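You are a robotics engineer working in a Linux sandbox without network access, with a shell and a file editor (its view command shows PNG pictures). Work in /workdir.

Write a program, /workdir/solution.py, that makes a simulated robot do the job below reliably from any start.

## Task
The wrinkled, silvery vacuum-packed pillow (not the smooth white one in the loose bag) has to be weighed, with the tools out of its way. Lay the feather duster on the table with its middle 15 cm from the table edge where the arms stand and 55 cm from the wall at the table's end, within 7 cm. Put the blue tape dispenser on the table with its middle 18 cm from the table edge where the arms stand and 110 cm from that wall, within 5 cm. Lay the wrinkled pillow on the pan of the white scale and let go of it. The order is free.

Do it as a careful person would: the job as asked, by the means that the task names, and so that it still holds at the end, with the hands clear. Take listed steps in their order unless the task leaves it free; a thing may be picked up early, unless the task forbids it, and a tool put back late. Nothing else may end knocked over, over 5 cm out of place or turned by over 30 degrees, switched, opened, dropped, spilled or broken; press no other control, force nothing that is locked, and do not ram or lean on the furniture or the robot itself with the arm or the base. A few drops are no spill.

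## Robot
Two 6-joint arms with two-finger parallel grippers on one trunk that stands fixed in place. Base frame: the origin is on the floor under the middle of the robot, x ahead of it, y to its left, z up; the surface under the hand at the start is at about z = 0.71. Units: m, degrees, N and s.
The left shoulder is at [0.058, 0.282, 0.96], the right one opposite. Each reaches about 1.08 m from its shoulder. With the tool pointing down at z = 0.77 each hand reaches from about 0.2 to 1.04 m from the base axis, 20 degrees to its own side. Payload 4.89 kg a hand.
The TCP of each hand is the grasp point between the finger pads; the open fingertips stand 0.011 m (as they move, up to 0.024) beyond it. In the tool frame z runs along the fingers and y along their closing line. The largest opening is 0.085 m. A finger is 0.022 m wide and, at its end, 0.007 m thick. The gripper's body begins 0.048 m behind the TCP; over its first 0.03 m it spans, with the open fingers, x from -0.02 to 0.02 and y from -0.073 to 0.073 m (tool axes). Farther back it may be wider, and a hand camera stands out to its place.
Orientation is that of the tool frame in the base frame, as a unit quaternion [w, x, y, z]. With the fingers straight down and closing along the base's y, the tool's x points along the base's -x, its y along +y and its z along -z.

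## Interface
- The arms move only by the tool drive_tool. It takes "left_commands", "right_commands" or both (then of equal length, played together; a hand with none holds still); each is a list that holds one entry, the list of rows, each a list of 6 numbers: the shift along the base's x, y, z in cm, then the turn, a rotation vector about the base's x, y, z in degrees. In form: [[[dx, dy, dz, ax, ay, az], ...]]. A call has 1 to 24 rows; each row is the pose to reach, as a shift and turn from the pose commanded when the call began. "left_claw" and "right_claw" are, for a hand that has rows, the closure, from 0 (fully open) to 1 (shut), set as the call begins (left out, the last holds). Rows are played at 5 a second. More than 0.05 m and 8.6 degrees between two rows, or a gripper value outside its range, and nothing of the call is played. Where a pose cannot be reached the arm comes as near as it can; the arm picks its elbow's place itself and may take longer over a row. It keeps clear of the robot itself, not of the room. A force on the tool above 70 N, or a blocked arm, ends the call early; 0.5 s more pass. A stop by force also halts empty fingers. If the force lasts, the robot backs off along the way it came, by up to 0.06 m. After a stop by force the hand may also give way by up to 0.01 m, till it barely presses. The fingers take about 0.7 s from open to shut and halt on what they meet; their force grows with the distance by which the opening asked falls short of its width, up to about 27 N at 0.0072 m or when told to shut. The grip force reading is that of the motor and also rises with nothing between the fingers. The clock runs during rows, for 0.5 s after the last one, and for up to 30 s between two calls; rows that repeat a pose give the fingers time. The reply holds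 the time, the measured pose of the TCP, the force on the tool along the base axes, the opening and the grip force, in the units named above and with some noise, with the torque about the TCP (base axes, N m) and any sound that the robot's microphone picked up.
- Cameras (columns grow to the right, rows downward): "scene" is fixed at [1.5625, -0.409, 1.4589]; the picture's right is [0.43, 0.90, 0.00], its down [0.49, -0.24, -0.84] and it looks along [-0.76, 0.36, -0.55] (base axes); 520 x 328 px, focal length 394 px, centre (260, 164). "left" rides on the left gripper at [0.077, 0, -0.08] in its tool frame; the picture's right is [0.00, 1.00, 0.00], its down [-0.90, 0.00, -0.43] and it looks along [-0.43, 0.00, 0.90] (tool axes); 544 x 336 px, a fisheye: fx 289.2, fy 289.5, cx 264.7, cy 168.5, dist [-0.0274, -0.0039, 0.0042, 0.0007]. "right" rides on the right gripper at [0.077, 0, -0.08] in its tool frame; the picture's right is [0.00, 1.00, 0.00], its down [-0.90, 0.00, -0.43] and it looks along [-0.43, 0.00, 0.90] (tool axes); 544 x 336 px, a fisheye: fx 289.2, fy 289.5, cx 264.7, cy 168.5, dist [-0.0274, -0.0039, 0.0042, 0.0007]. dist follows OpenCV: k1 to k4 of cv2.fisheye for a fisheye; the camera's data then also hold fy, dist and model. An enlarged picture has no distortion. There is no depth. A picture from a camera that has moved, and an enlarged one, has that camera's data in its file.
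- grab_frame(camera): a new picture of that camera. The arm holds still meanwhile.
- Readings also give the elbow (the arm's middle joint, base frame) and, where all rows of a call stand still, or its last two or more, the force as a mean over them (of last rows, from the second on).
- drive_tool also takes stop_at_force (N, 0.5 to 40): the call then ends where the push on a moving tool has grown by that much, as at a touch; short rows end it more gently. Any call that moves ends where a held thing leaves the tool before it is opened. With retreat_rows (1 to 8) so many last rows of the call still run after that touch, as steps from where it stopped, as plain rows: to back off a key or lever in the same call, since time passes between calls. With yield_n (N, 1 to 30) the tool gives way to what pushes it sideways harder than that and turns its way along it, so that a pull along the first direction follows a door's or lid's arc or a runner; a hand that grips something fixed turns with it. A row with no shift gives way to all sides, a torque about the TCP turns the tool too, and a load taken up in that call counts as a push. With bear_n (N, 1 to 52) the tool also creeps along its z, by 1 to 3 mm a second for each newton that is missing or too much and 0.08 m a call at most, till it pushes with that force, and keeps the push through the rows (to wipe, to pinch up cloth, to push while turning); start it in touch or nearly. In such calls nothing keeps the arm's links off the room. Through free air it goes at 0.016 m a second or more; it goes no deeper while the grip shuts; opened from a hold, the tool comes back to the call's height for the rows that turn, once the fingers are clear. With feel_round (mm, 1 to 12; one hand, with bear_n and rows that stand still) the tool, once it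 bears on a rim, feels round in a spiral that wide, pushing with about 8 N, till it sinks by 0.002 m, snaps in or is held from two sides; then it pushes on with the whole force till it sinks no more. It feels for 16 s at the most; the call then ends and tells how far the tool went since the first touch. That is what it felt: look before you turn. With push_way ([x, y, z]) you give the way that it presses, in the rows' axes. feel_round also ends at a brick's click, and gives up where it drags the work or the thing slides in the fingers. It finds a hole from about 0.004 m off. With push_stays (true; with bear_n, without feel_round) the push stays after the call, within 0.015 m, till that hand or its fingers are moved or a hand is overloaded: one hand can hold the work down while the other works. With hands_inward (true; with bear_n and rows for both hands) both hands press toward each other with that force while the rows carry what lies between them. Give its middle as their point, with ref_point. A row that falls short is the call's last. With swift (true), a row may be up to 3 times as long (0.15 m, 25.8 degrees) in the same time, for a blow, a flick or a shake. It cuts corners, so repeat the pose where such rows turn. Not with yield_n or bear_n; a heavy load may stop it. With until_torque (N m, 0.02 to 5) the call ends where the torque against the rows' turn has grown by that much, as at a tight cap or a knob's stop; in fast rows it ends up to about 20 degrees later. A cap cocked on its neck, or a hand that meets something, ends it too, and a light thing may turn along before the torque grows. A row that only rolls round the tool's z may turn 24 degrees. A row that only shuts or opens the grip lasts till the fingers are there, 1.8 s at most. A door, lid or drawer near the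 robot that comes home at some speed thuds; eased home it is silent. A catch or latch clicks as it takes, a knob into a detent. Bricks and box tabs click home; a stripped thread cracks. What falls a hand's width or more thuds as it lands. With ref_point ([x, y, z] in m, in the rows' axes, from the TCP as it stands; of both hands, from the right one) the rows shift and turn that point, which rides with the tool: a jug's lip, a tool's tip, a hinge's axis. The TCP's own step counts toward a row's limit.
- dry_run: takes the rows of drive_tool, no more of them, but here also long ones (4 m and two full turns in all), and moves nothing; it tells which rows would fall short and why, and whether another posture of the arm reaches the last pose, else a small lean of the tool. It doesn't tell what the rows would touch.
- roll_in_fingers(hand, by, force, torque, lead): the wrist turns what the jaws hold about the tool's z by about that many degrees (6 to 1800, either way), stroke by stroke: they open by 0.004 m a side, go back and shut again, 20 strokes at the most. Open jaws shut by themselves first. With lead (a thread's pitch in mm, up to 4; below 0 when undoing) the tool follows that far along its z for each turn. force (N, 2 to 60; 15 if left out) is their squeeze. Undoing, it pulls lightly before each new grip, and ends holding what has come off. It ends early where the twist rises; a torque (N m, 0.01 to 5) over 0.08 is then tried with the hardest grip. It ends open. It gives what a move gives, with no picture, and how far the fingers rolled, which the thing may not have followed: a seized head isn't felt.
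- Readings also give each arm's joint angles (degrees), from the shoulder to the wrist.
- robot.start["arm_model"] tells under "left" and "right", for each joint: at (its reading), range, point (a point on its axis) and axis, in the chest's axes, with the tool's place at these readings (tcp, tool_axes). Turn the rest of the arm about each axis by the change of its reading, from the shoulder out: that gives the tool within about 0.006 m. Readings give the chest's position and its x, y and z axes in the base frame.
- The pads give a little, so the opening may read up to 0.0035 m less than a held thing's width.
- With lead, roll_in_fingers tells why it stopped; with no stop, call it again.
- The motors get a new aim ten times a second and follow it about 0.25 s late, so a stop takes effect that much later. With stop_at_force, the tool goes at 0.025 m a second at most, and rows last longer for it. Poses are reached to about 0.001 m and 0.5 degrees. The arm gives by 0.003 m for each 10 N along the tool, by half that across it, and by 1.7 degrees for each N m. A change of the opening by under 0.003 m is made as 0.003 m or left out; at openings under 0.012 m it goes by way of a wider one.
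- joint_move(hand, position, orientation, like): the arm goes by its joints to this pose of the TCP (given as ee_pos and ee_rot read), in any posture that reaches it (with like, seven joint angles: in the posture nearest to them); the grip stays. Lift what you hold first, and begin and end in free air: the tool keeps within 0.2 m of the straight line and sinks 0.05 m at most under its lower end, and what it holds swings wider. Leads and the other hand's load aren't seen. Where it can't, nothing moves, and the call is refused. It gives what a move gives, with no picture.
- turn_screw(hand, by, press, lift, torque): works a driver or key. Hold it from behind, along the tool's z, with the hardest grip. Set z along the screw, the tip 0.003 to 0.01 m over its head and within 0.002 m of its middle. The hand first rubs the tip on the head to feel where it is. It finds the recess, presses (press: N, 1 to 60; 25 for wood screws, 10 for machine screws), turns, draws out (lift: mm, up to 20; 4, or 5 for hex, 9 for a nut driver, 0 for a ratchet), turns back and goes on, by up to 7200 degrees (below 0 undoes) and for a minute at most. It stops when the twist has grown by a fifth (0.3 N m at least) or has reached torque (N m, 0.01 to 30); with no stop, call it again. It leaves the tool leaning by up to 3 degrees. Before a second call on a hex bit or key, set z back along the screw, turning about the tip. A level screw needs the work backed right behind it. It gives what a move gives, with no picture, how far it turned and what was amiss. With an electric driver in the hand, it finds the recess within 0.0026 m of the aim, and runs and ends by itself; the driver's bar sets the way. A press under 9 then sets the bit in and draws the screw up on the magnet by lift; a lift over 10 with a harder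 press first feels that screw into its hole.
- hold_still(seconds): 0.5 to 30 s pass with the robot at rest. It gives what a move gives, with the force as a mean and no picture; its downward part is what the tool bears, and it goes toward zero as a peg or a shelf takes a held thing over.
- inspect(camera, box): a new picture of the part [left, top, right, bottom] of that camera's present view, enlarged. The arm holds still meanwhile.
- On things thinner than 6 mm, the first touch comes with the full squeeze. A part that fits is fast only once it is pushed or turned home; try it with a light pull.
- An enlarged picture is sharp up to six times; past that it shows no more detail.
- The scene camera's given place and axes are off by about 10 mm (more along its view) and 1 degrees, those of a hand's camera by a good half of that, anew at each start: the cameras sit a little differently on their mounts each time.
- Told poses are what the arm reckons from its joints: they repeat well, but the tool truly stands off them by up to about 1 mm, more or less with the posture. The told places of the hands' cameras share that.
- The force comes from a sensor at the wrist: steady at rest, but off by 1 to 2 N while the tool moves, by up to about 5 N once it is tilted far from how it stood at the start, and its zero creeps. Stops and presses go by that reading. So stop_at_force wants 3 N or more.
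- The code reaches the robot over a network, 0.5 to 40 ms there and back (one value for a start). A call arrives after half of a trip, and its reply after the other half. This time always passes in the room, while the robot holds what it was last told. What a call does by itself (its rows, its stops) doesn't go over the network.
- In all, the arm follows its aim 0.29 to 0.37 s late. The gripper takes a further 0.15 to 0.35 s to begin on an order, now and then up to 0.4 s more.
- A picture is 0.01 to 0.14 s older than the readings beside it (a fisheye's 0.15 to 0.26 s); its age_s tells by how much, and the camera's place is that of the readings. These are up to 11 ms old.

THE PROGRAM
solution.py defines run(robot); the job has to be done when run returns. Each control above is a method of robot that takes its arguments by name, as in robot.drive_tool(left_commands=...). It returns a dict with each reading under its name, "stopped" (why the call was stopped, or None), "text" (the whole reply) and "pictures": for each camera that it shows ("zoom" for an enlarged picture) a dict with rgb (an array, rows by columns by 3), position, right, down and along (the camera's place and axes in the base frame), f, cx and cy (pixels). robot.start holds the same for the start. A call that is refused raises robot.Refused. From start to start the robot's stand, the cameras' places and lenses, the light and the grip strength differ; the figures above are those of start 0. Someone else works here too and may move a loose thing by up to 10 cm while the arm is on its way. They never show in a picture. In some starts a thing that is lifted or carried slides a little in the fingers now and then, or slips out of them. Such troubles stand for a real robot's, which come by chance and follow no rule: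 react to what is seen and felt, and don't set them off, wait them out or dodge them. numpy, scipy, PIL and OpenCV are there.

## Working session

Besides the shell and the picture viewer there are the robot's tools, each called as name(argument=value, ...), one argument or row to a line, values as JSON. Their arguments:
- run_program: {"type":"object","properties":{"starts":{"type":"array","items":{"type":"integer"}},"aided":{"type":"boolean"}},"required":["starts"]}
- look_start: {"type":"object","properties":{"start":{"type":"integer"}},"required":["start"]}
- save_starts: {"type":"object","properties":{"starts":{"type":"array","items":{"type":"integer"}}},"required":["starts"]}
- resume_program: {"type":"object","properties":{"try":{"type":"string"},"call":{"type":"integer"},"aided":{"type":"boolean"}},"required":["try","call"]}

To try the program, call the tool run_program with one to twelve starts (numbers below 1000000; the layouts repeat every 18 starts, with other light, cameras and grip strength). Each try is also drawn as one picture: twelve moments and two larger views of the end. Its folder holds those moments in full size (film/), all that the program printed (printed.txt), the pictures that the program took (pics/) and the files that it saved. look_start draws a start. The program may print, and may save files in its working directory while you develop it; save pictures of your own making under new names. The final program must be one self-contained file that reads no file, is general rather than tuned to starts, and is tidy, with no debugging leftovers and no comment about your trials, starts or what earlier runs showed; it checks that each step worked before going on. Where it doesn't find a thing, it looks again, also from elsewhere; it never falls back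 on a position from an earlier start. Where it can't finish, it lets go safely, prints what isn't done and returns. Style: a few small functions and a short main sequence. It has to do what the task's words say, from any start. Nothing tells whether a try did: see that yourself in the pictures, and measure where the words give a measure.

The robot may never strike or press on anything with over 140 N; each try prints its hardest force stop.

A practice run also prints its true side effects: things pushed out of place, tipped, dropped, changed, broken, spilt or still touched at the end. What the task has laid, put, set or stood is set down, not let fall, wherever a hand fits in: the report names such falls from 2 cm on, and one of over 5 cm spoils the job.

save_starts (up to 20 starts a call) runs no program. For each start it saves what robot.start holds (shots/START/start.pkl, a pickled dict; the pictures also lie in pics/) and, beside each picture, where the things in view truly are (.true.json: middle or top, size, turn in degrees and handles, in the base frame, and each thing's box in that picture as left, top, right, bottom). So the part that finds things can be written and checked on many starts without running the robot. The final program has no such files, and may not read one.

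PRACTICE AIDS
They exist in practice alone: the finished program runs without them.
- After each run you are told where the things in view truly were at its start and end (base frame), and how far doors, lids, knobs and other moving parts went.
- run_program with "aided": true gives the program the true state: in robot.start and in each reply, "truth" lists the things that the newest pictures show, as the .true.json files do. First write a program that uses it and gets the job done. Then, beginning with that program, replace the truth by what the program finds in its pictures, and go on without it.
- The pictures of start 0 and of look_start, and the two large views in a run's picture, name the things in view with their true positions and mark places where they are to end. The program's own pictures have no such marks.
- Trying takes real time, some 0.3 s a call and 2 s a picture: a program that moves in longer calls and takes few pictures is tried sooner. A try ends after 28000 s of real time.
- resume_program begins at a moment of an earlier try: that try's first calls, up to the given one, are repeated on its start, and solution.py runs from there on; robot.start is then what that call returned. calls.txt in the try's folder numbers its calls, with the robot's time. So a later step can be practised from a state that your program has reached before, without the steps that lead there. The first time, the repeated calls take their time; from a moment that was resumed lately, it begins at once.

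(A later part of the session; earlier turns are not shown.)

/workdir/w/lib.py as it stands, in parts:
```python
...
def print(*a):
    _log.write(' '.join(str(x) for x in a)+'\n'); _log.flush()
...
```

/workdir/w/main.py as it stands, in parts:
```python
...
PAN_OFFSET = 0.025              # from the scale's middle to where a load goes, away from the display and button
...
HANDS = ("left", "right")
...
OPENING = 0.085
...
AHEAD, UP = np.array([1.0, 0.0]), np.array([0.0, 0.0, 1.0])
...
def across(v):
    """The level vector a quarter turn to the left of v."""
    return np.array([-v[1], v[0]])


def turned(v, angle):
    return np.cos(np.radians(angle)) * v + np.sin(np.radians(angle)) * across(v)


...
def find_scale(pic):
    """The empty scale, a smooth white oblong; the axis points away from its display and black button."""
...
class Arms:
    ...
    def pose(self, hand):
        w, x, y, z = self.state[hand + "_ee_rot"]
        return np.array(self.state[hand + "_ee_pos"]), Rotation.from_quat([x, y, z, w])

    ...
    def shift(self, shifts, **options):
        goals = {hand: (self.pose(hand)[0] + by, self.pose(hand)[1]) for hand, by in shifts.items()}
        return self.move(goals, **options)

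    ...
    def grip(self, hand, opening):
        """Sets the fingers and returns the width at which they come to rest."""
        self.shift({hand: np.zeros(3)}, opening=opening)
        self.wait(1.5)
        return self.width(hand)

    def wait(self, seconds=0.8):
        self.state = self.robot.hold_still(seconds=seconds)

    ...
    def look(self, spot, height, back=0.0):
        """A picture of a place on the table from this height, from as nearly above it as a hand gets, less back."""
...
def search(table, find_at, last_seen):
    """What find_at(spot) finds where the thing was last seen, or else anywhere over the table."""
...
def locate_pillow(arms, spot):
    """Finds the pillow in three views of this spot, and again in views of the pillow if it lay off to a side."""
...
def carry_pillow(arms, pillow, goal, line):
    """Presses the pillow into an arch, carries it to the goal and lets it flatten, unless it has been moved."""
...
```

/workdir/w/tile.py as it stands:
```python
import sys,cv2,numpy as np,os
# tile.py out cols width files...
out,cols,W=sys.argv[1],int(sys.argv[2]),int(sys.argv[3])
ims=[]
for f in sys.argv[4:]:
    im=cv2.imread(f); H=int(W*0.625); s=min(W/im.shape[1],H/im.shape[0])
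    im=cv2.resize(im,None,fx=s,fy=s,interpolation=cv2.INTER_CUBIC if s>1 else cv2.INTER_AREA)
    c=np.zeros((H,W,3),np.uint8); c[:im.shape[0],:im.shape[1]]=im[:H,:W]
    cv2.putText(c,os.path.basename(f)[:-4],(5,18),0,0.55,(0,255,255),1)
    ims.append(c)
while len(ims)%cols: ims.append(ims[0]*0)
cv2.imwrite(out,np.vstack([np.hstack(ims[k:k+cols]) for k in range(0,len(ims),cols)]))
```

```bash
cd /workdir && sed -n '/find_scale/,$p' runs/019_start207/log.txt | cut -c1-190 | head -40; python w/tile.py /tmp/a.png 3 420 runs/018_start207/film/*{132,157}*.png runs/018_start207/pics/130_right.png 2>&1 | tail -1; ls runs/018_start207/film; sed -n 84,100p runs/018_start207/calls.txt | tr '\n' ';'
```

```text
find_scale middle=[ 0.608 -0.104] axis=[1.    0.015]
find_pillow middle=[ 0.932 -0.022] axis=[-0.087  0.996] ends=[ 0.249 -0.232] height=0.06
  t 120.3 True l [0.907 0.257 0.81 ] F[-0.2, 0.2, 0.3] w0.0851 r [ 0.955 -0.282  0.812] F[0.0, 0.8, 1.1] w0.0851  
unmoved True
  t 126.9 True l [0.907 0.257 0.729] F[-0.2, 0.5, 2.0] w0.0851 r [ 0.955 -0.282  0.733] F[0.3, 1.1, 0.9] w0.0851  
unmoved True
  t 129.8 True l [0.912 0.206 0.729] F[-2.0, 6.9, 0.6] w0.0851 r [ 0.951 -0.232  0.732] F[1.9, -6.0, -1.0] w0.0851  
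holds_pillow True
  t 133.2 True l [0.912 0.205 0.789] F[-1.2, 5.8, -0.9] w0.0851 r [ 0.95  -0.232  0.792] F[1.4, -5.1, -1.2] w0.0851  
holds_pillow True
  t 136.6 True l [0.817 0.176 0.788] F[-1.7, 6.5, -0.4] w0.0851 r [ 0.847 -0.262  0.792] F[1.4, -5.1, -0.9] w0.0851  
holds_pillow True
  t 139.8 True l [0.722 0.145 0.788] F[-1.5, 6.1, -0.7] w0.0851 r [ 0.744 -0.292  0.792] F[1.4, -4.5, -0.8] w0.0851  
holds_pillow True
  t 143.1 True l [0.625 0.116 0.789] F[-0.5, 7.3, 0.2] w0.0851 r [ 0.64  -0.322  0.792] F[0.9, -4.5, -1.2] w0.0851  
holds_pillow True
  t 146.3 True l [0.626 0.116 0.741] F[-0.6, 7.2, 0.2] w0.0851 r [ 0.64  -0.322  0.744] F[0.9, -4.8, -1.0] w0.0851  
   truth [([0.626, -0.097, 0.808], None)]
  t 148.0 True l [0.625 0.13  0.741] F[-1.3, 6.0, -0.1] w0.0851 r [ 0.641 -0.335  0.745] F[0.8, -4.7, -1.0] w0.0851  
   truth [([0.627, -0.095, 0.788], None)]
  t 149.7 True l [0.625 0.142 0.741] F[-1.5, 5.5, -0.8] w0.0851 r [ 0.641 -0.347  0.745] F[0.8, -4.6, -0.4] w0.0851  
   truth [([0.623, -0.095, 0.757], None)]
  t 151.4 True l [0.624 0.155 0.742] F[-0.5, 0.5, 0.4] w0.0851 r [ 0.642 -0.36   0.745] F[0.0, 0.8, 0.1] w0.0851  
   truth [([0.623, -0.095, 0.756], None)]
  t 153.2 True l [0.624 0.169 0.742] F[-0.9, 0.4, 0.9] w0.0851 r [ 0.642 -0.374  0.744] F[0.4, 1.8, -0.1] w0.0851  
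   truth [([0.623, -0.096, 0.756], None)]
  t 154.9 True l [0.624 0.181 0.741] F[-0.4, -0.1, 1.0] w0.0851 r [ 0.642 -0.388  0.745] F[0.4, 1.7, 0.1] w0.0851  
   truth [([0.623, -0.096, 0.756], None)]
find_scale None
find_pillow middle=[ 0.636 -0.102] axis=[0.017 1.   ] ends=[ 0.271 -0.242] height=0.074
find_dispenser middle=[ 0.427 -0.455] axis=[-0.977 -0.212]
find_dispenser middle=[ 0.426 -0.455] axis=[-0.976 -0.217]
find_duster middle=[0.362 0.111] axis=[-0.052  0.999]
find_duster middle=[0.361 0.117] axis=[-0.053  0.999]
00_0s.png
01_21s.png
02_40s.png
03_61s.png
04_80s.png
05_97s.png
06_119s.png
07_132s.png
08_157s.png
09_182s.png
10_207s.png
11_240s.png
84 136.4 s hold_still;85 138.4 s drive_tool;86 139.8 s hold_still;87 141.6 s drive_tool;88 143.0 s hold_still;89 144.8 s drive_tool;90 146.2 s hold_still;91 148.3 s drive_tool;92 149.7 s hold_still;93 151.5 s drive_tool;94 156.6 s drive_tool;95 158.5 s drive_tool;96 162.1 s drive_tool;97 163.5 s hold_still;98 163.5 s grab_frame;99 164.7 s drive_tool;100 166.0 s hold_still;
```

```bash
cd /workdir && python w/tile.py /tmp/a.png 2 640 runs/018_start207/film/08_157s.png runs/018_start207/film/10_207s.png runs/018_start207/pics/130_right.png runs/018_start207/pics/166_right.png
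```

```text
(no output)
```

View /tmp/a.png

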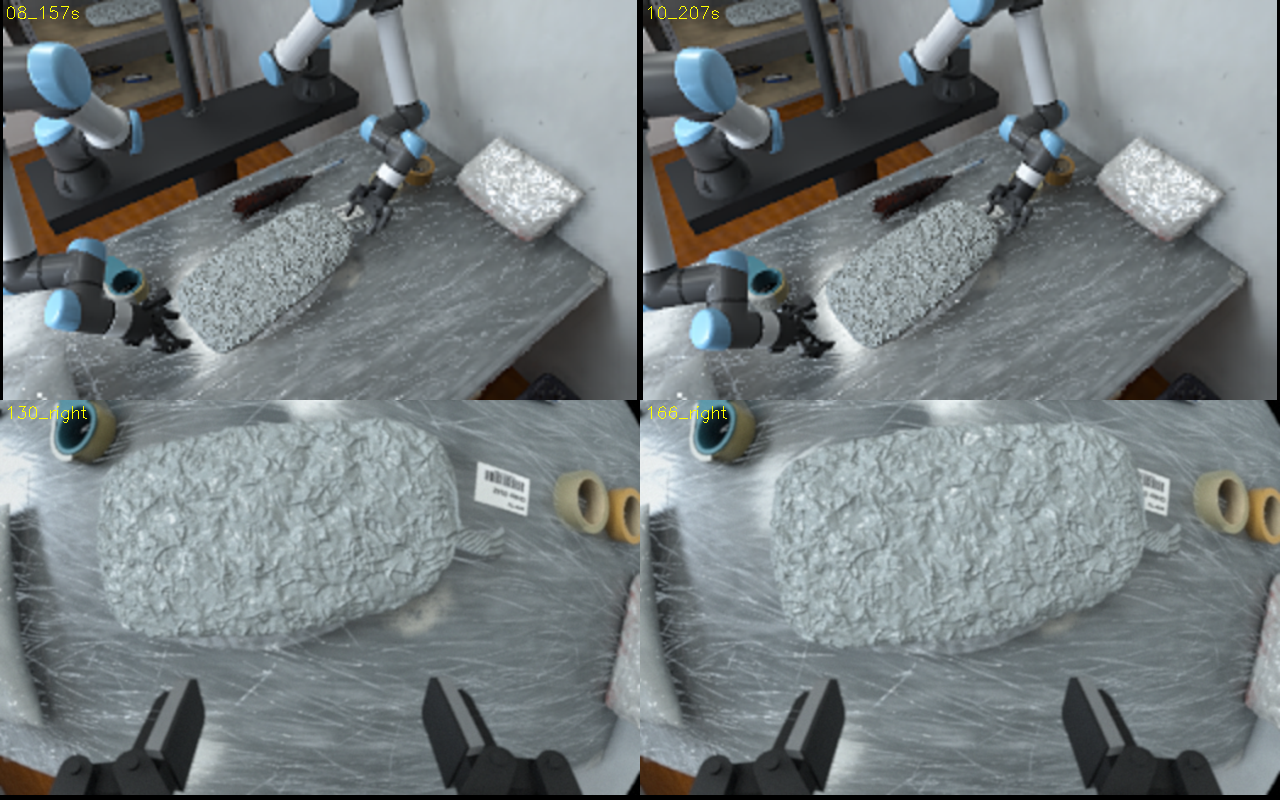

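```bash
cd /workdir && python - <<'EOF'
import cv2,numpy as np
d='runs/018_start207/'
out=[]
for f in ['film/08_157s.png','pics/131_scene.png','film/10_207s.png','film/11_240s.png']:
    im=cv2.imread(d+f); print(im.shape); im=cv2.resize(im,(520,328))[130:320,90:340]
    im=cv2.resize(im,None,fx=2.4,fy=2.4,interpolation=cv2.INTER_CUBIC)
    for x in range(0,600,100): cv2.line(im,(x,0),(x,460),(0,255,255),1)
    cv2.putText(im,f,(5,18),0,0.6,(0,255,0),2); out.append(im)
cv2.imwrite('/tmp/a.png',np.vstack([np.hstack(out[:2]),np.hstack(out[2:])]))
EOF
```

```text
(400, 640, 3)
(328, 520, 3)
(400, 640, 3)
(400, 640, 3)
```

View /tmp/a.png

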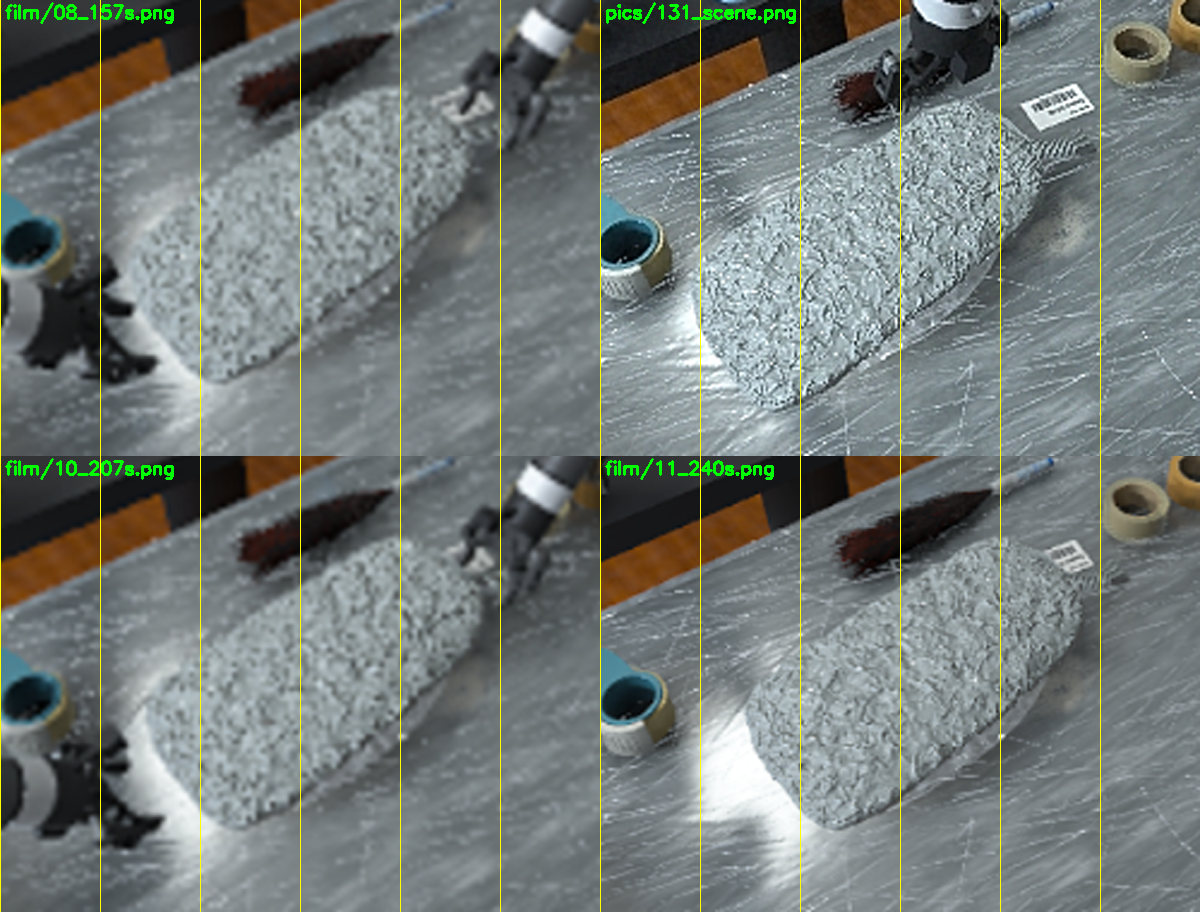

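```bash
cd /workdir && cat > solution.py <<'EOF'
import numpy as np
def tr(robot,tag):
    r=robot.grab_frame(camera='scene'); T=r['truth']; T=T.get('things',T) if isinstance(T,dict) else T
    print(tag,r['clock'],[t.get('centre') for t in T if 'vacuum' in t['name']],r['left_ee_pos'],r['left_force'],r['right_ee_pos'],r['right_force'])
def run(robot):
    tr(robot,'start')
    for i in range(3):
        robot.hold_still(seconds=1); tr(robot,'hold')
    for i in range(5):
        row=[[[0,0,3,0,0,0]]]
        robot.drive_tool(left_commands=row,right_commands=row); tr(robot,'up')
    robot.hold_still(seconds=10); tr(robot,'hold')
EOF
```

```text
(no output)
```

resume_program(
  try="018_start207",
  call=94,
  aided=true,
)

```text
start 207: the program crashed; ended at 157 s after 1 calls; force stops 0; side effects: packed pillow is still touched; picture: runs/020_start207/film.png
truly, at the start (base frame, m): feather duster middle [0.98, 0.436, 0.727], turned -170.0 degrees; packing table back strip top [0.365, -0.2, 0.71], turned 90.0 degrees; tape dispenser middle [0.586, -0.102, 0.758], turned 90.0 degrees; vacuum-packed pillow middle [0.92, -0.009, 0.74]; parcel scale pan top [0.618, -0.1, 0.728], turned -90.0 degrees; tape brake middle [0.622, -0.139, 0.758], turned to -0.0 degrees (shut 0.0, open 2.0); packing tape roll middle [0.618, -0.1, 0.758], turned to 0.0 degrees (shut 0.0, open 360.0); parcel scale tare button middle [0.514, -0.155, 0.729], slid to -0.0 (shut 0.0, open 0.002); packing tape roll middle [0.555, 0.49, 0.734], turned 90.0 degrees; parcel scale middle [0.6, -0.1, 0.719], turned -90.0 degrees; packing tape roll middle [0.55, 0.35, 0.734], turned 90.0 degrees
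truly, at the end (base frame, m): feather duster middle [0.369, 0.121, 0.727], turned -89.0 degrees; packing table back strip top [0.365, -0.2, 0.71], turned 90.0 degrees; tape dispenser middle [0.421, -0.453, 0.74], turned 100.0 degrees; vacuum-packed pillow middle [0.623, -0.11, 0.756]; parcel scale pan top [0.618, -0.1, 0.728], turned -90.0 degrees; shipping label middle [0.55, 0.19, 0.71], turned -98.0 degrees; packing tape roll middle [0.55, 0.35, 0.734], turned 90.0 degrees; packing tape roll middle [0.453, -0.445, 0.74], turned to -4.3 degrees (shut 0.0, open 360.0); tape brake middle [0.464, -0.483, 0.74], turned to -0.0 degrees (shut 0.0, open 2.0); parcel scale tare button middle [0.514, -0.155, 0.729], slid to -0.0 (shut 0.0, open 0.002); parcel scale middle [0.6, -0.1, 0.719], turned -90.0 degrees; packing tape roll middle [0.555, 0.49, 0.734], turned 90.0 degrees; pillow middle [0.754, -0.746, 0.752]; clear packing bag middle [0.821, -0.75, 0.738]
truly, parts that move: tape brake turns from 0 (shut) to 2 (open) degrees: -0 at the start, -0 to -0 on the way, -0 at the end; packing tape roll turns from 0 (shut) to 360 (open) degrees: 0 at the start, 0 to 0 on the way, 0 at the end; parcel scale tare button slides from 0 (shut) to 2 (open) mm: -0 at the start, -0 to -0 on the way, -0 at the end; packing tape roll turns from 0 (shut) to 360 (open) degrees: -4 at the start, -4 to -4 on the way, -4 at the end; packing tape roll turns from 0 (shut) to 360 (open) degrees: -4 at the start, -4 to -4 on the way, -4 at the end; packing tape roll turns from 0 (shut) to 360 (open) degrees: -4.2 at the start, -4.2 to -4.2 on the way, -4.2 at the end; packing tape roll turns from 0 (shut) to 360 (open) degrees: -4.2 at the start, -4.2 to -4.2 on the way, -4.2 at the end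; packing tape roll turns from 0 (shut) to 360 (open) degrees: -4.3 at the start, -4.3 to -4.3 on the way, -4.3 at the end
Traceback (most recent call last):
  File "solution.py", line 6, in run
    tr(robot,'start')
    ~~^^^^^^^^^^^^^^^
  File "solution.py", line 4, in tr
    print(tag,r['clock'],[t.get('centre') for t in T if 'vacuum' in t['name']],r['left_ee_pos'],r['left_force'],r['right_ee_pos'],r['right_force'])
              ~^^^^^^^^^
KeyError: 'clock'
```

```bash
cd /workdir && cat > solution.py <<'EOF'
import numpy as np
def tr(robot,tag,s):
    r=robot.grab_frame(camera='scene'); T=r['truth']; T=T.get('things',T) if isinstance(T,dict) else T
    print(tag,[t.get('centre') for t in T if 'vacuum' in t['name']],*[s.get(k) for k in('left_ee_pos','left_force','right_ee_pos','right_force')])
def run(robot):
    tr(robot,'start',robot.start)
    for i in range(2):
        tr(robot,'hold',robot.hold_still(seconds=1))
    robot.grab_frame(camera='left'); robot.grab_frame(camera='right')
    robot.inspect(camera='scene',box=[240,130,340,210]); robot.inspect(camera='scene',box=[90,220,200,310])
    for i in range(7):
        row=[[[0,0,2,0,0,0]]]
        tr(robot,'up',robot.drive_tool(left_commands=row,right_commands=row))
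    tr(robot,'hold',robot.hold_still(seconds=10))
EOF
```

```text
(no output)
```

resume_program(
  try="018_start207",
  call=94,
  aided=true,
)

```text
start 207: the program ran to its end; ended at 177 s after 25 calls; force stops 0; side effects: packed pillow is still touched; picture: runs/021_start207/film.png
truly, at the start (base frame, m): feather duster middle [0.98, 0.436, 0.727], turned -170.0 degrees; packing table back strip top [0.365, -0.2, 0.71], turned 90.0 degrees; tape dispenser middle [0.586, -0.102, 0.758], turned 90.0 degrees; vacuum-packed pillow middle [0.92, -0.009, 0.74]; parcel scale pan top [0.618, -0.1, 0.728], turned -90.0 degrees; tape brake middle [0.622, -0.139, 0.758], turned to -0.0 degrees (shut 0.0, open 2.0); packing tape roll middle [0.618, -0.1, 0.758], turned to 0.0 degrees (shut 0.0, open 360.0); parcel scale tare button middle [0.514, -0.155, 0.729], slid to -0.0 (shut 0.0, open 0.002); packing tape roll middle [0.555, 0.49, 0.734], turned 90.0 degrees; parcel scale middle [0.6, -0.1, 0.719], turned -90.0 degrees; packing tape roll middle [0.55, 0.35, 0.734], turned 90.0 degrees
truly, at the end (base frame, m): feather duster middle [0.369, 0.121, 0.727], turned -89.0 degrees; packing table back strip top [0.365, -0.2, 0.71], turned 90.0 degrees; tape dispenser middle [0.421, -0.453, 0.74], turned 100.0 degrees; vacuum-packed pillow middle [0.621, -0.125, 0.792]; parcel scale pan top [0.618, -0.1, 0.728], turned -90.0 degrees; shipping label middle [0.55, 0.19, 0.71], turned -98.0 degrees; packing tape roll middle [0.55, 0.35, 0.734], turned 90.0 degrees; packing tape roll middle [0.453, -0.445, 0.74], turned to -4.3 degrees (shut 0.0, open 360.0); tape brake middle [0.464, -0.483, 0.74], turned to -0.0 degrees (shut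 0.0, open 2.0); parcel scale tare button middle [0.514, -0.155, 0.729], slid to -0.0 (shut 0.0, open 0.002); parcel scale middle [0.6, -0.1, 0.719], turned -90.0 degrees; packing tape roll middle [0.555, 0.49, 0.734], turned 90.0 degrees; pillow middle [0.754, -0.746, 0.752]; clear packing bag middle [0.821, -0.75, 0.738]
truly, parts that move: tape brake turns from 0 (shut) to 2 (open) degrees: -0 at the start, -0 to -0 on the way, -0 at the end; packing tape roll turns from 0 (shut) to 360 (open) degrees: 0 at the start, 0 to 0 on the way, 0 at the end; parcel scale tare button slides from 0 (shut) to 2 (open) mm: -0 at the start, -0 to -0 on the way, -0 at the end; packing tape roll turns from 0 (shut) to 360 (open) degrees: -4.3 at the start, -4.3 to -4.3 on the way, -4.3 at the end
start [[0.623, -0.11, 0.756]] [0.6258, 0.1806, 0.7422] [-0.1, 0.1, 0.4] [0.6434, -0.3863, 0.7477] [0.2, 2.6, 0.9]
hold [[0.623, -0.11, 0.756]] [0.6259, 0.1806, 0.7422] [0.0, -0.2, 0.7] [0.6433, -0.3863, 0.7476] [0.0, 2.7, 0.6]
hold [[0.623, -0.11, 0.756]] [0.6259, 0.1806, 0.7422] [-0.2, 0.0, 0.6] [0.6433, -0.3863, 0.7476] [0.2, 2.6, 0.6]
up [[0.623, -0.11, 0.758]] [0.6257, 0.1805, 0.7618] [-0.1, 0.2, -0.1] [0.643, -0.3856, 0.768] [0.3, 1.9, -0.8]
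up [[0.623, -0.111, 0.762]] [0.6257, 0.1805, 0.7817] [0.2, 0.5, 0.4] [0.6432, -0.3862, 0.7877] [0.2, 2.2, -0.8]
up [[0.623, -0.112, 0.767]] [0.6256, 0.1807, 0.8016] [-0.7, 0.2, 0.9] [0.6434, -0.3861, 0.8071] [0.6, 2.0, -0.7]
up [[0.623, -0.114, 0.773]] [0.6255, 0.1805, 0.8215] [-1.0, 0.6, 0.0] [0.6428, -0.3864, 0.8274] [0.4, 1.8, -0.9]
up [[0.622, -0.116, 0.779]] [0.6256, 0.1803, 0.8417] [-0.6, 0.2, 0.7] [0.643, -0.3856, 0.848] [0.2, 2.1, -1.1]
up [[0.622, -0.121, 0.786]] [0.6256, 0.1803, 0.8614] [0.0, 0.0, -0.6] [0.6431, -0.3861, 0.8677] [0.3, 2.2, -1.1]
up [[0.621, -0.125, 0.792]] [0.6255, 0.1804, 0.8815] [0.1, 0.4, 0.2] [0.643, -0.386, 0.8876] [0.1, 1.9, -1.1]
hold [[0.621, -0.125, 0.792]] [0.6255, 0.1804, 0.8815] [0.3, 0.5, 0.3] [0.643, -0.386, 0.8878] [0.2, 2.1, -1.0]
```

```bash
cd /workdir && ls runs/021_start207/pics/*.png | xargs -n1 basename | tr '\n' ' '; cd runs/021_start207; python ../../w/tile.py /tmp/a.png 2 620 pics/*right.png pics/*zoom*.png $(ls pics/*scene.png | tail -1) 2>&1 | tail -1
```

```text
119_scene.png 121_scene.png 123_scene.png 124_left.png 125_right.png 126_zoom.png 127_zoom.png 129_scene.png 131_scene.png 133_scene.png 135_scene.png 137_scene.png 139_scene.png 141_scene.png 144_scene.png 
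```

View /tmp/a.png

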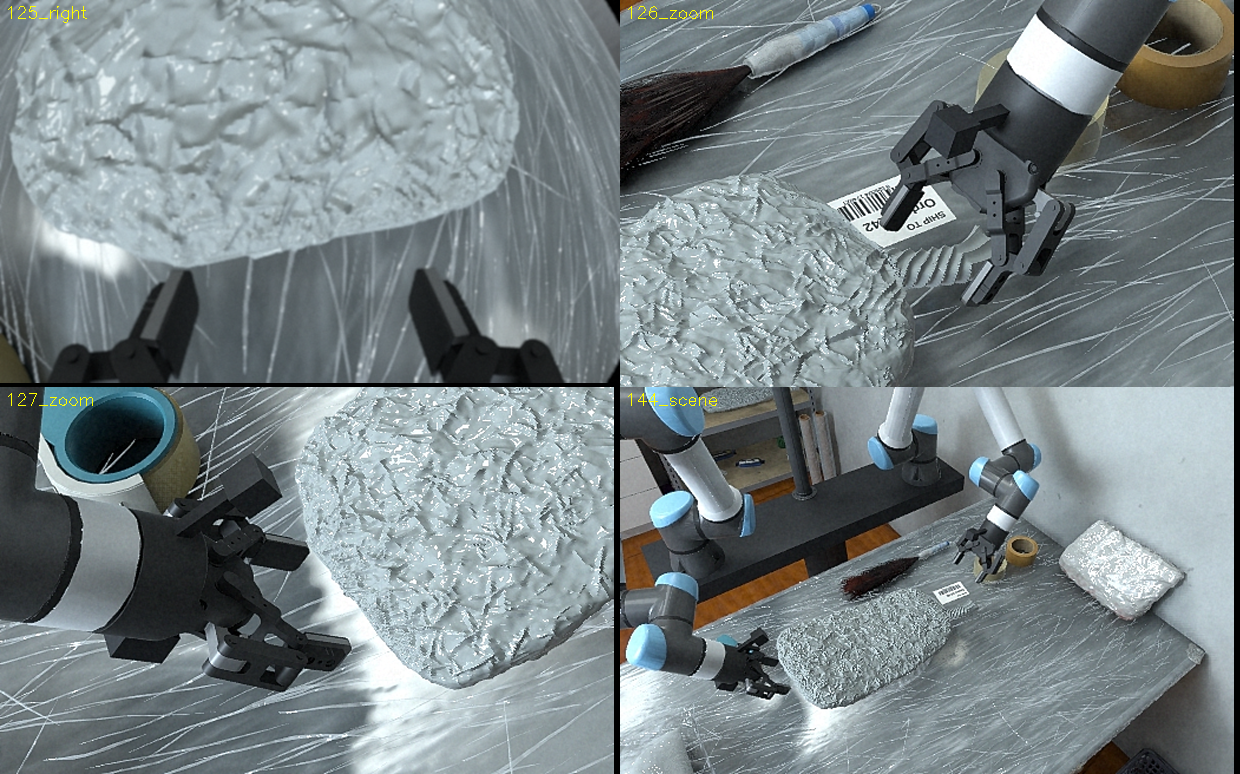

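```bash
cd /workdir && cat > w/probe.py <<'EOF'
import numpy as np
from scipy.spatial.transform import Rotation
np.set_printoptions(precision=3,suppress=True)
def tr(robot,tag,s):
    r=robot.grab_frame(camera='scene'); T=r['truth']; T=T.get('things',T) if isinstance(T,dict) else T
    print(tag,[t.get('centre') for t in T if 'vacuum' in t['name']],*[s.get(k) for k in('left_force','right_ee_pos','right_force')])
def R(s,h):
    w,x,y,z=s[h+'_ee_rot']; return Rotation.from_quat([x,y,z,w])
def go(robot,tag,l,r,n=3,**k):
    f=lambda v:[[[*(np.array(v)*(i+1)/n).tolist(),0,0,0] for i in range(n)]]
    robot.drive_tool(left_commands=f(l),right_commands=f(r),**k); tr(robot,tag,robot.hold_still(seconds=0.5))
EOF
cat w/probe.py > solution.py; cat >> solution.py <<'EOF'
def run(robot):
    s=robot.start; print(R(s,'right').as_matrix().T)
    for i in range(4):
        go(robot,'back',-R(s,'left').apply([0,0,1]),-R(s,'right').apply([0,0,1]))
    for i in range(3): go(robot,'up',[0,0,3],[0,0,3])
EOF
```

```text
(no output)
```

resume_program(
  try="018_start207",
  call=94,
  aided=true,
)

```text
start 207: the program ran to its end; ended at 173 s after 21 calls; force stops 0; side effects: packed pillow is still touched; picture: runs/022_start207/film.png
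truly, at the start (base frame, m): feather duster middle [0.98, 0.436, 0.727], turned -170.0 degrees; packing table back strip top [0.365, -0.2, 0.71], turned 90.0 degrees; tape dispenser middle [0.586, -0.102, 0.758], turned 90.0 degrees; vacuum-packed pillow middle [0.92, -0.009, 0.74]; parcel scale pan top [0.618, -0.1, 0.728], turned -90.0 degrees; tape brake middle [0.622, -0.139, 0.758], turned to -0.0 degrees (shut 0.0, open 2.0); packing tape roll middle [0.618, -0.1, 0.758], turned to 0.0 degrees (shut 0.0, open 360.0); parcel scale tare button middle [0.514, -0.155, 0.729], slid to -0.0 (shut 0.0, open 0.002); packing tape roll middle [0.555, 0.49, 0.734], turned 90.0 degrees; parcel scale middle [0.6, -0.1, 0.719], turned -90.0 degrees; packing tape roll middle [0.55, 0.35, 0.734], turned 90.0 degrees
truly, at the end (base frame, m): feather duster middle [0.369, 0.121, 0.727], turned -89.0 degrees; packing table back strip top [0.365, -0.2, 0.71], turned 90.0 degrees; tape dispenser middle [0.421, -0.453, 0.74], turned 100.0 degrees; vacuum-packed pillow middle [0.619, -0.146, 0.787]; parcel scale pan top [0.618, -0.1, 0.728], turned -90.0 degrees; shipping label middle [0.55, 0.19, 0.71], turned -98.0 degrees; packing tape roll middle [0.55, 0.35, 0.734], turned 90.0 degrees; packing tape roll middle [0.453, -0.445, 0.74], turned to -4.3 degrees (shut 0.0, open 360.0); tape brake middle [0.464, -0.483, 0.74], turned to -0.0 degrees (shut 0.0, open 2.0); parcel scale tare button middle [0.514, -0.155, 0.729], slid to -0.0 (shut 0.0, open 0.002); packing tape roll middle [0.555, 0.49, 0.734], turned 90.0 degrees; parcel scale middle [0.6, -0.1, 0.719], turned -90.0 degrees; pillow middle [0.754, -0.746, 0.752]; clear packing bag middle [0.821, -0.75, 0.738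]; bag bundle middle [0.819, 0.598, 0.78]
truly, parts that move: tape brake turns from 0 (shut) to 2 (open) degrees: -0 at the start, -0 to -0 on the way, -0 at the end; packing tape roll turns from 0 (shut) to 360 (open) degrees: 0 at the start, 0 to 0 on the way, 0 at the end; parcel scale tare button slides from 0 (shut) to 2 (open) mm: -0 at the start, -0 to -0 on the way, -0 at the end; packing tape roll turns from 0 (shut) to 360 (open) degrees: -4.3 at the start, -4.3 to -4.3 on the way, -4.3 at the end
[[-0.026  0.761  0.648]
 [ 0.987 -0.084  0.137]
 [ 0.159  0.643 -0.749]]
back [[0.622, -0.116, 0.756]] [-0.1, 0.2, 0.0] [0.6413, -0.3923, 0.7552] [0.6, 2.6, -0.3]
back [[0.622, -0.123, 0.758]] [0.0, 0.2, 0.3] [0.6397, -0.3993, 0.7629] [0.4, 2.3, -0.6]
back [[0.621, -0.129, 0.759]] [-0.2, 0.2, 1.3] [0.6388, -0.4055, 0.7697] [0.4, 2.2, -0.2]
back [[0.62, -0.136, 0.76]] [0.0, -0.4, 0.5] [0.6364, -0.4117, 0.7779] [0.9, 2.7, -0.8]
up [[0.62, -0.138, 0.768]] [-0.3, 0.3, 0.6] [0.6366, -0.4118, 0.8079] [0.4, 1.8, -0.9]
up [[0.62, -0.142, 0.777]] [-1.0, 0.8, -0.1] [0.6363, -0.4116, 0.8379] [0.5, 1.7, -1.4]
up [[0.619, -0.146, 0.787]] [-0.2, 0.2, 0.1] [0.6374, -0.4117, 0.8679] [0.3, 1.9, -1.3]
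```

```bash
cd /workdir && cat w/probe.py > solution.py; cat >> solution.py <<'EOF'
def test(robot):
    go(robot,'  lifted',[0,0,0],[0,0,4]); go(robot,'  lowered',[0,0,0],[0,0,-4])
def run(robot):
    go(robot,'down',[0,0,0],[0,0,-1.3]); go(robot,'out',[0,0,0],[0,-1.5,0]); go(robot,'up',[0,0,0],[0,0,1.3]); test(robot)
    go(robot,'shut',[0,0,0],[0,0,0],n=8,right_claw=0.5); test(robot)
    go(robot,'open',[0,0,0],[0,0,0],n=8,right_claw=0.0); test(robot)
    robot.drive_tool(right_commands=[[[0,-3,0,0,0,0]]*2],swift=True); test(robot)
    robot.drive_tool(right_commands=[[[0,0,0,7*i,0,0] for i in range(1,5)]]); test(robot)
EOF
```

```text
(no output)
```

resume_program(
  try="018_start207",
  call=94,
  aided=true,
)

```text
start 207: the program ran to its end; ended at 198 s after 47 calls; force stops 0; side effects: none; picture: runs/023_start207/film.png
truly, at the start (base frame, m): feather duster middle [0.98, 0.436, 0.727], turned -170.0 degrees; packing table back strip top [0.365, -0.2, 0.71], turned 90.0 degrees; tape dispenser middle [0.586, -0.102, 0.758], turned 90.0 degrees; vacuum-packed pillow middle [0.92, -0.009, 0.74]; parcel scale pan top [0.618, -0.1, 0.728], turned -90.0 degrees; tape brake middle [0.622, -0.139, 0.758], turned to -0.0 degrees (shut 0.0, open 2.0); packing tape roll middle [0.618, -0.1, 0.758], turned to 0.0 degrees (shut 0.0, open 360.0); parcel scale tare button middle [0.514, -0.155, 0.729], slid to -0.0 (shut 0.0, open 0.002); packing tape roll middle [0.555, 0.49, 0.734], turned 90.0 degrees; parcel scale middle [0.6, -0.1, 0.719], turned -90.0 degrees; packing tape roll middle [0.55, 0.35, 0.734], turned 90.0 degrees
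truly, at the end (base frame, m): feather duster middle [0.369, 0.121, 0.727], turned -89.0 degrees; packing table back strip top [0.365, -0.2, 0.71], turned 90.0 degrees; tape dispenser middle [0.421, -0.453, 0.74], turned 100.0 degrees; vacuum-packed pillow middle [0.627, -0.124, 0.755]; parcel scale pan top [0.618, -0.1, 0.728], turned -90.0 degrees; shipping label middle [0.55, 0.19, 0.71], turned -98.0 degrees; packing tape roll middle [0.55, 0.35, 0.734], turned 90.0 degrees; tape brake middle [0.464, -0.483, 0.74], turned to -0.0 degrees (shut 0.0, open 2.0); packing tape roll middle [0.453, -0.445, 0.74], turned to -4.3 degrees (shut 0.0, open 360.0); parcel scale middle [0.6, -0.1, 0.719], turned -90.0 degrees; parcel scale tare button middle [0.514, -0.155, 0.729], slid to -0.0 (shut 0.0, open 0.002); packing tape roll middle [0.555, 0.49, 0.734], turned 90.0 degrees; pillow middle [0.754, -0.746, 0.752]; clear packing bag middle [0.821, -0.75, 0.738]
truly, parts that move: tape brake turns from 0 (shut) to 2 (open) degrees: -0 at the start, -0 to -0 on the way, -0 at the end; packing tape roll turns from 0 (shut) to 360 (open) degrees: 0 at the start, 0 to 0 on the way, 0 at the end; parcel scale tare button slides from 0 (shut) to 2 (open) mm: -0 at the start, -0 to -0 on the way, -0 at the end; packing tape roll turns from 0 (shut) to 360 (open) degrees: -4.3 at the start, -4.3 to -4.3 on the way, -4.3 at the end
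down [[0.623, -0.111, 0.754]] [-0.2, 0.0, 0.4] [0.6433, -0.3858, 0.7354] [0.3, 2.4, 1.0]
out [[0.622, -0.125, 0.754]] [0.0, 0.1, 0.3] [0.6431, -0.4011, 0.7345] [0.2, 2.5, 0.0]
up [[0.622, -0.125, 0.755]] [-0.2, -0.1, 0.5] [0.6433, -0.4009, 0.7479] [0.3, 2.0, -0.1]
  lifted [[0.622, -0.126, 0.762]] [0.0, -0.2, 0.7] [0.6429, -0.4012, 0.7877] [0.7, 2.3, -1.1]
  lowered [[0.622, -0.127, 0.756]] [0.0, 0.0, 0.5] [0.6435, -0.4015, 0.748] [0.3, 1.2, 0.5]
shut [[0.627, -0.123, 0.755]] [-0.2, -0.1, 0.5] [0.6434, -0.4015, 0.7481] [0.0, 0.7, 0.6]
  lifted [[0.627, -0.123, 0.76]] [0.0, 0.2, 0.7] [0.6432, -0.4018, 0.7875] [0.4, 0.5, -0.6]
  lowered [[0.627, -0.124, 0.755]] [0.0, -0.2, 0.5] [0.6432, -0.4019, 0.7484] [0.2, 1.5, 0.2]
open [[0.627, -0.124, 0.755]] [-0.2, 0.1, 0.5] [0.6425, -0.4014, 0.7485] [0.3, 1.2, 0.4]
  lifted [[0.627, -0.124, 0.755]] [-0.2, 0.1, 0.4] [0.6438, -0.401, 0.7878] [-0.1, 1.0, -0.1]
  lowered [[0.627, -0.124, 0.755]] [0.0, 0.0, 0.4] [0.6436, -0.4013, 0.7484] [0.1, 0.8, 0.3]
  lifted [[0.627, -0.124, 0.755]] [-0.3, 0.3, 1.0] [0.6431, -0.4309, 0.7879] [0.4, 1.0, -0.1]
  lowered [[0.627, -0.124, 0.755]] [-0.1, 0.3, 0.9] [0.6434, -0.431, 0.7476] [0.4, 1.2, 0.9]
  lifted [[0.627, -0.124, 0.755]] [-0.4, 0.7, 0.6] [0.6434, -0.4313, 0.788] [1.1, 2.7, 0.6]
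  lowered [[0.627, -0.124, 0.755]] [-0.7, 0.7, 0.8] [0.6433, -0.4313, 0.7481] [0.4, 3.1, 1.0]
```

```bash
cd /workdir && cat > w/stick.py <<'EOF'

# ---- sticking study (development only)
_log=open('log.txt','w'); np.set_printoptions(precision=3,suppress=True,linewidth=200)
def _p(*a): _log.write(' '.join(str(x) for x in a)+'\n'); _log.flush()
def _c(arms):
    T=arms.robot.grab_frame(camera='scene')['truth']; T=T.get('things',T) if isinstance(T,dict) else T
    return np.array([t['centre'] for t in T if 'vacuum' in t['name']][0])
def _stuck(arms):
    c0=_c(arms); arms.shift({h:0.04*UP for h in HANDS},step=0.02); arms.wait(); c1=_c(arms)
    if c1[2]-c0[2]<0.0025: return None,c0
    arms.shift({'left':-0.04*UP},step=0.02); arms.wait(); c2=_c(arms)
    arms.shift({'right':-0.04*UP},step=0.02)
    return ('right' if c2[2]-c0[2]>0.0025 else 'left'),c0
def weigh_pillow(arms, scale_spot):
    rng=np.random.default_rng(int(1e6*arms.base['left'][0]+1e4*scale_spot[0]))
    scale=search(arms.table, lambda spot: find_scale(arms.look(spot, 0.4)), scale_spot); pan=scale.middle+PAN_OFFSET*scale.axis
    last=None; home=None
    for i in range(15):
        pillow = search(arms.table, lambda spot: locate_pillow(arms, spot), last)
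        if home is None: home=pillow.middle
        goal=pan if i%2==0 else home+[-0.01,-0.02]
        pillow=pillow._replace(middle=pillow.middle+rng.uniform(-0.008,0.008)*across(pillow.axis))
        c=_c(arms); carry_pillow(arms,pillow,goal,turned(arms.table.along,0 if i%2==0 else 5))
        hand,c0=_stuck(arms); _p(i,'off',pillow.middle-c[:2],'lean',*[arms.pose(h)[1].apply([0,1,0])[2].round(2) for h in HANDS],'landed',c0[:2]-goal,c0[2],'STUCK '+hand if hand else '')
        for k in range(4):
            if not hand: break
            arms.grip(hand,0.04); arms.grip(hand,OPENING); hand,c0=_stuck(arms); _p('   wiggle ->',hand,c0[:2]-goal)
        last=goal
EOF
cat w/main.py w/stick.py > solution.py
```

```text
(no output)
```

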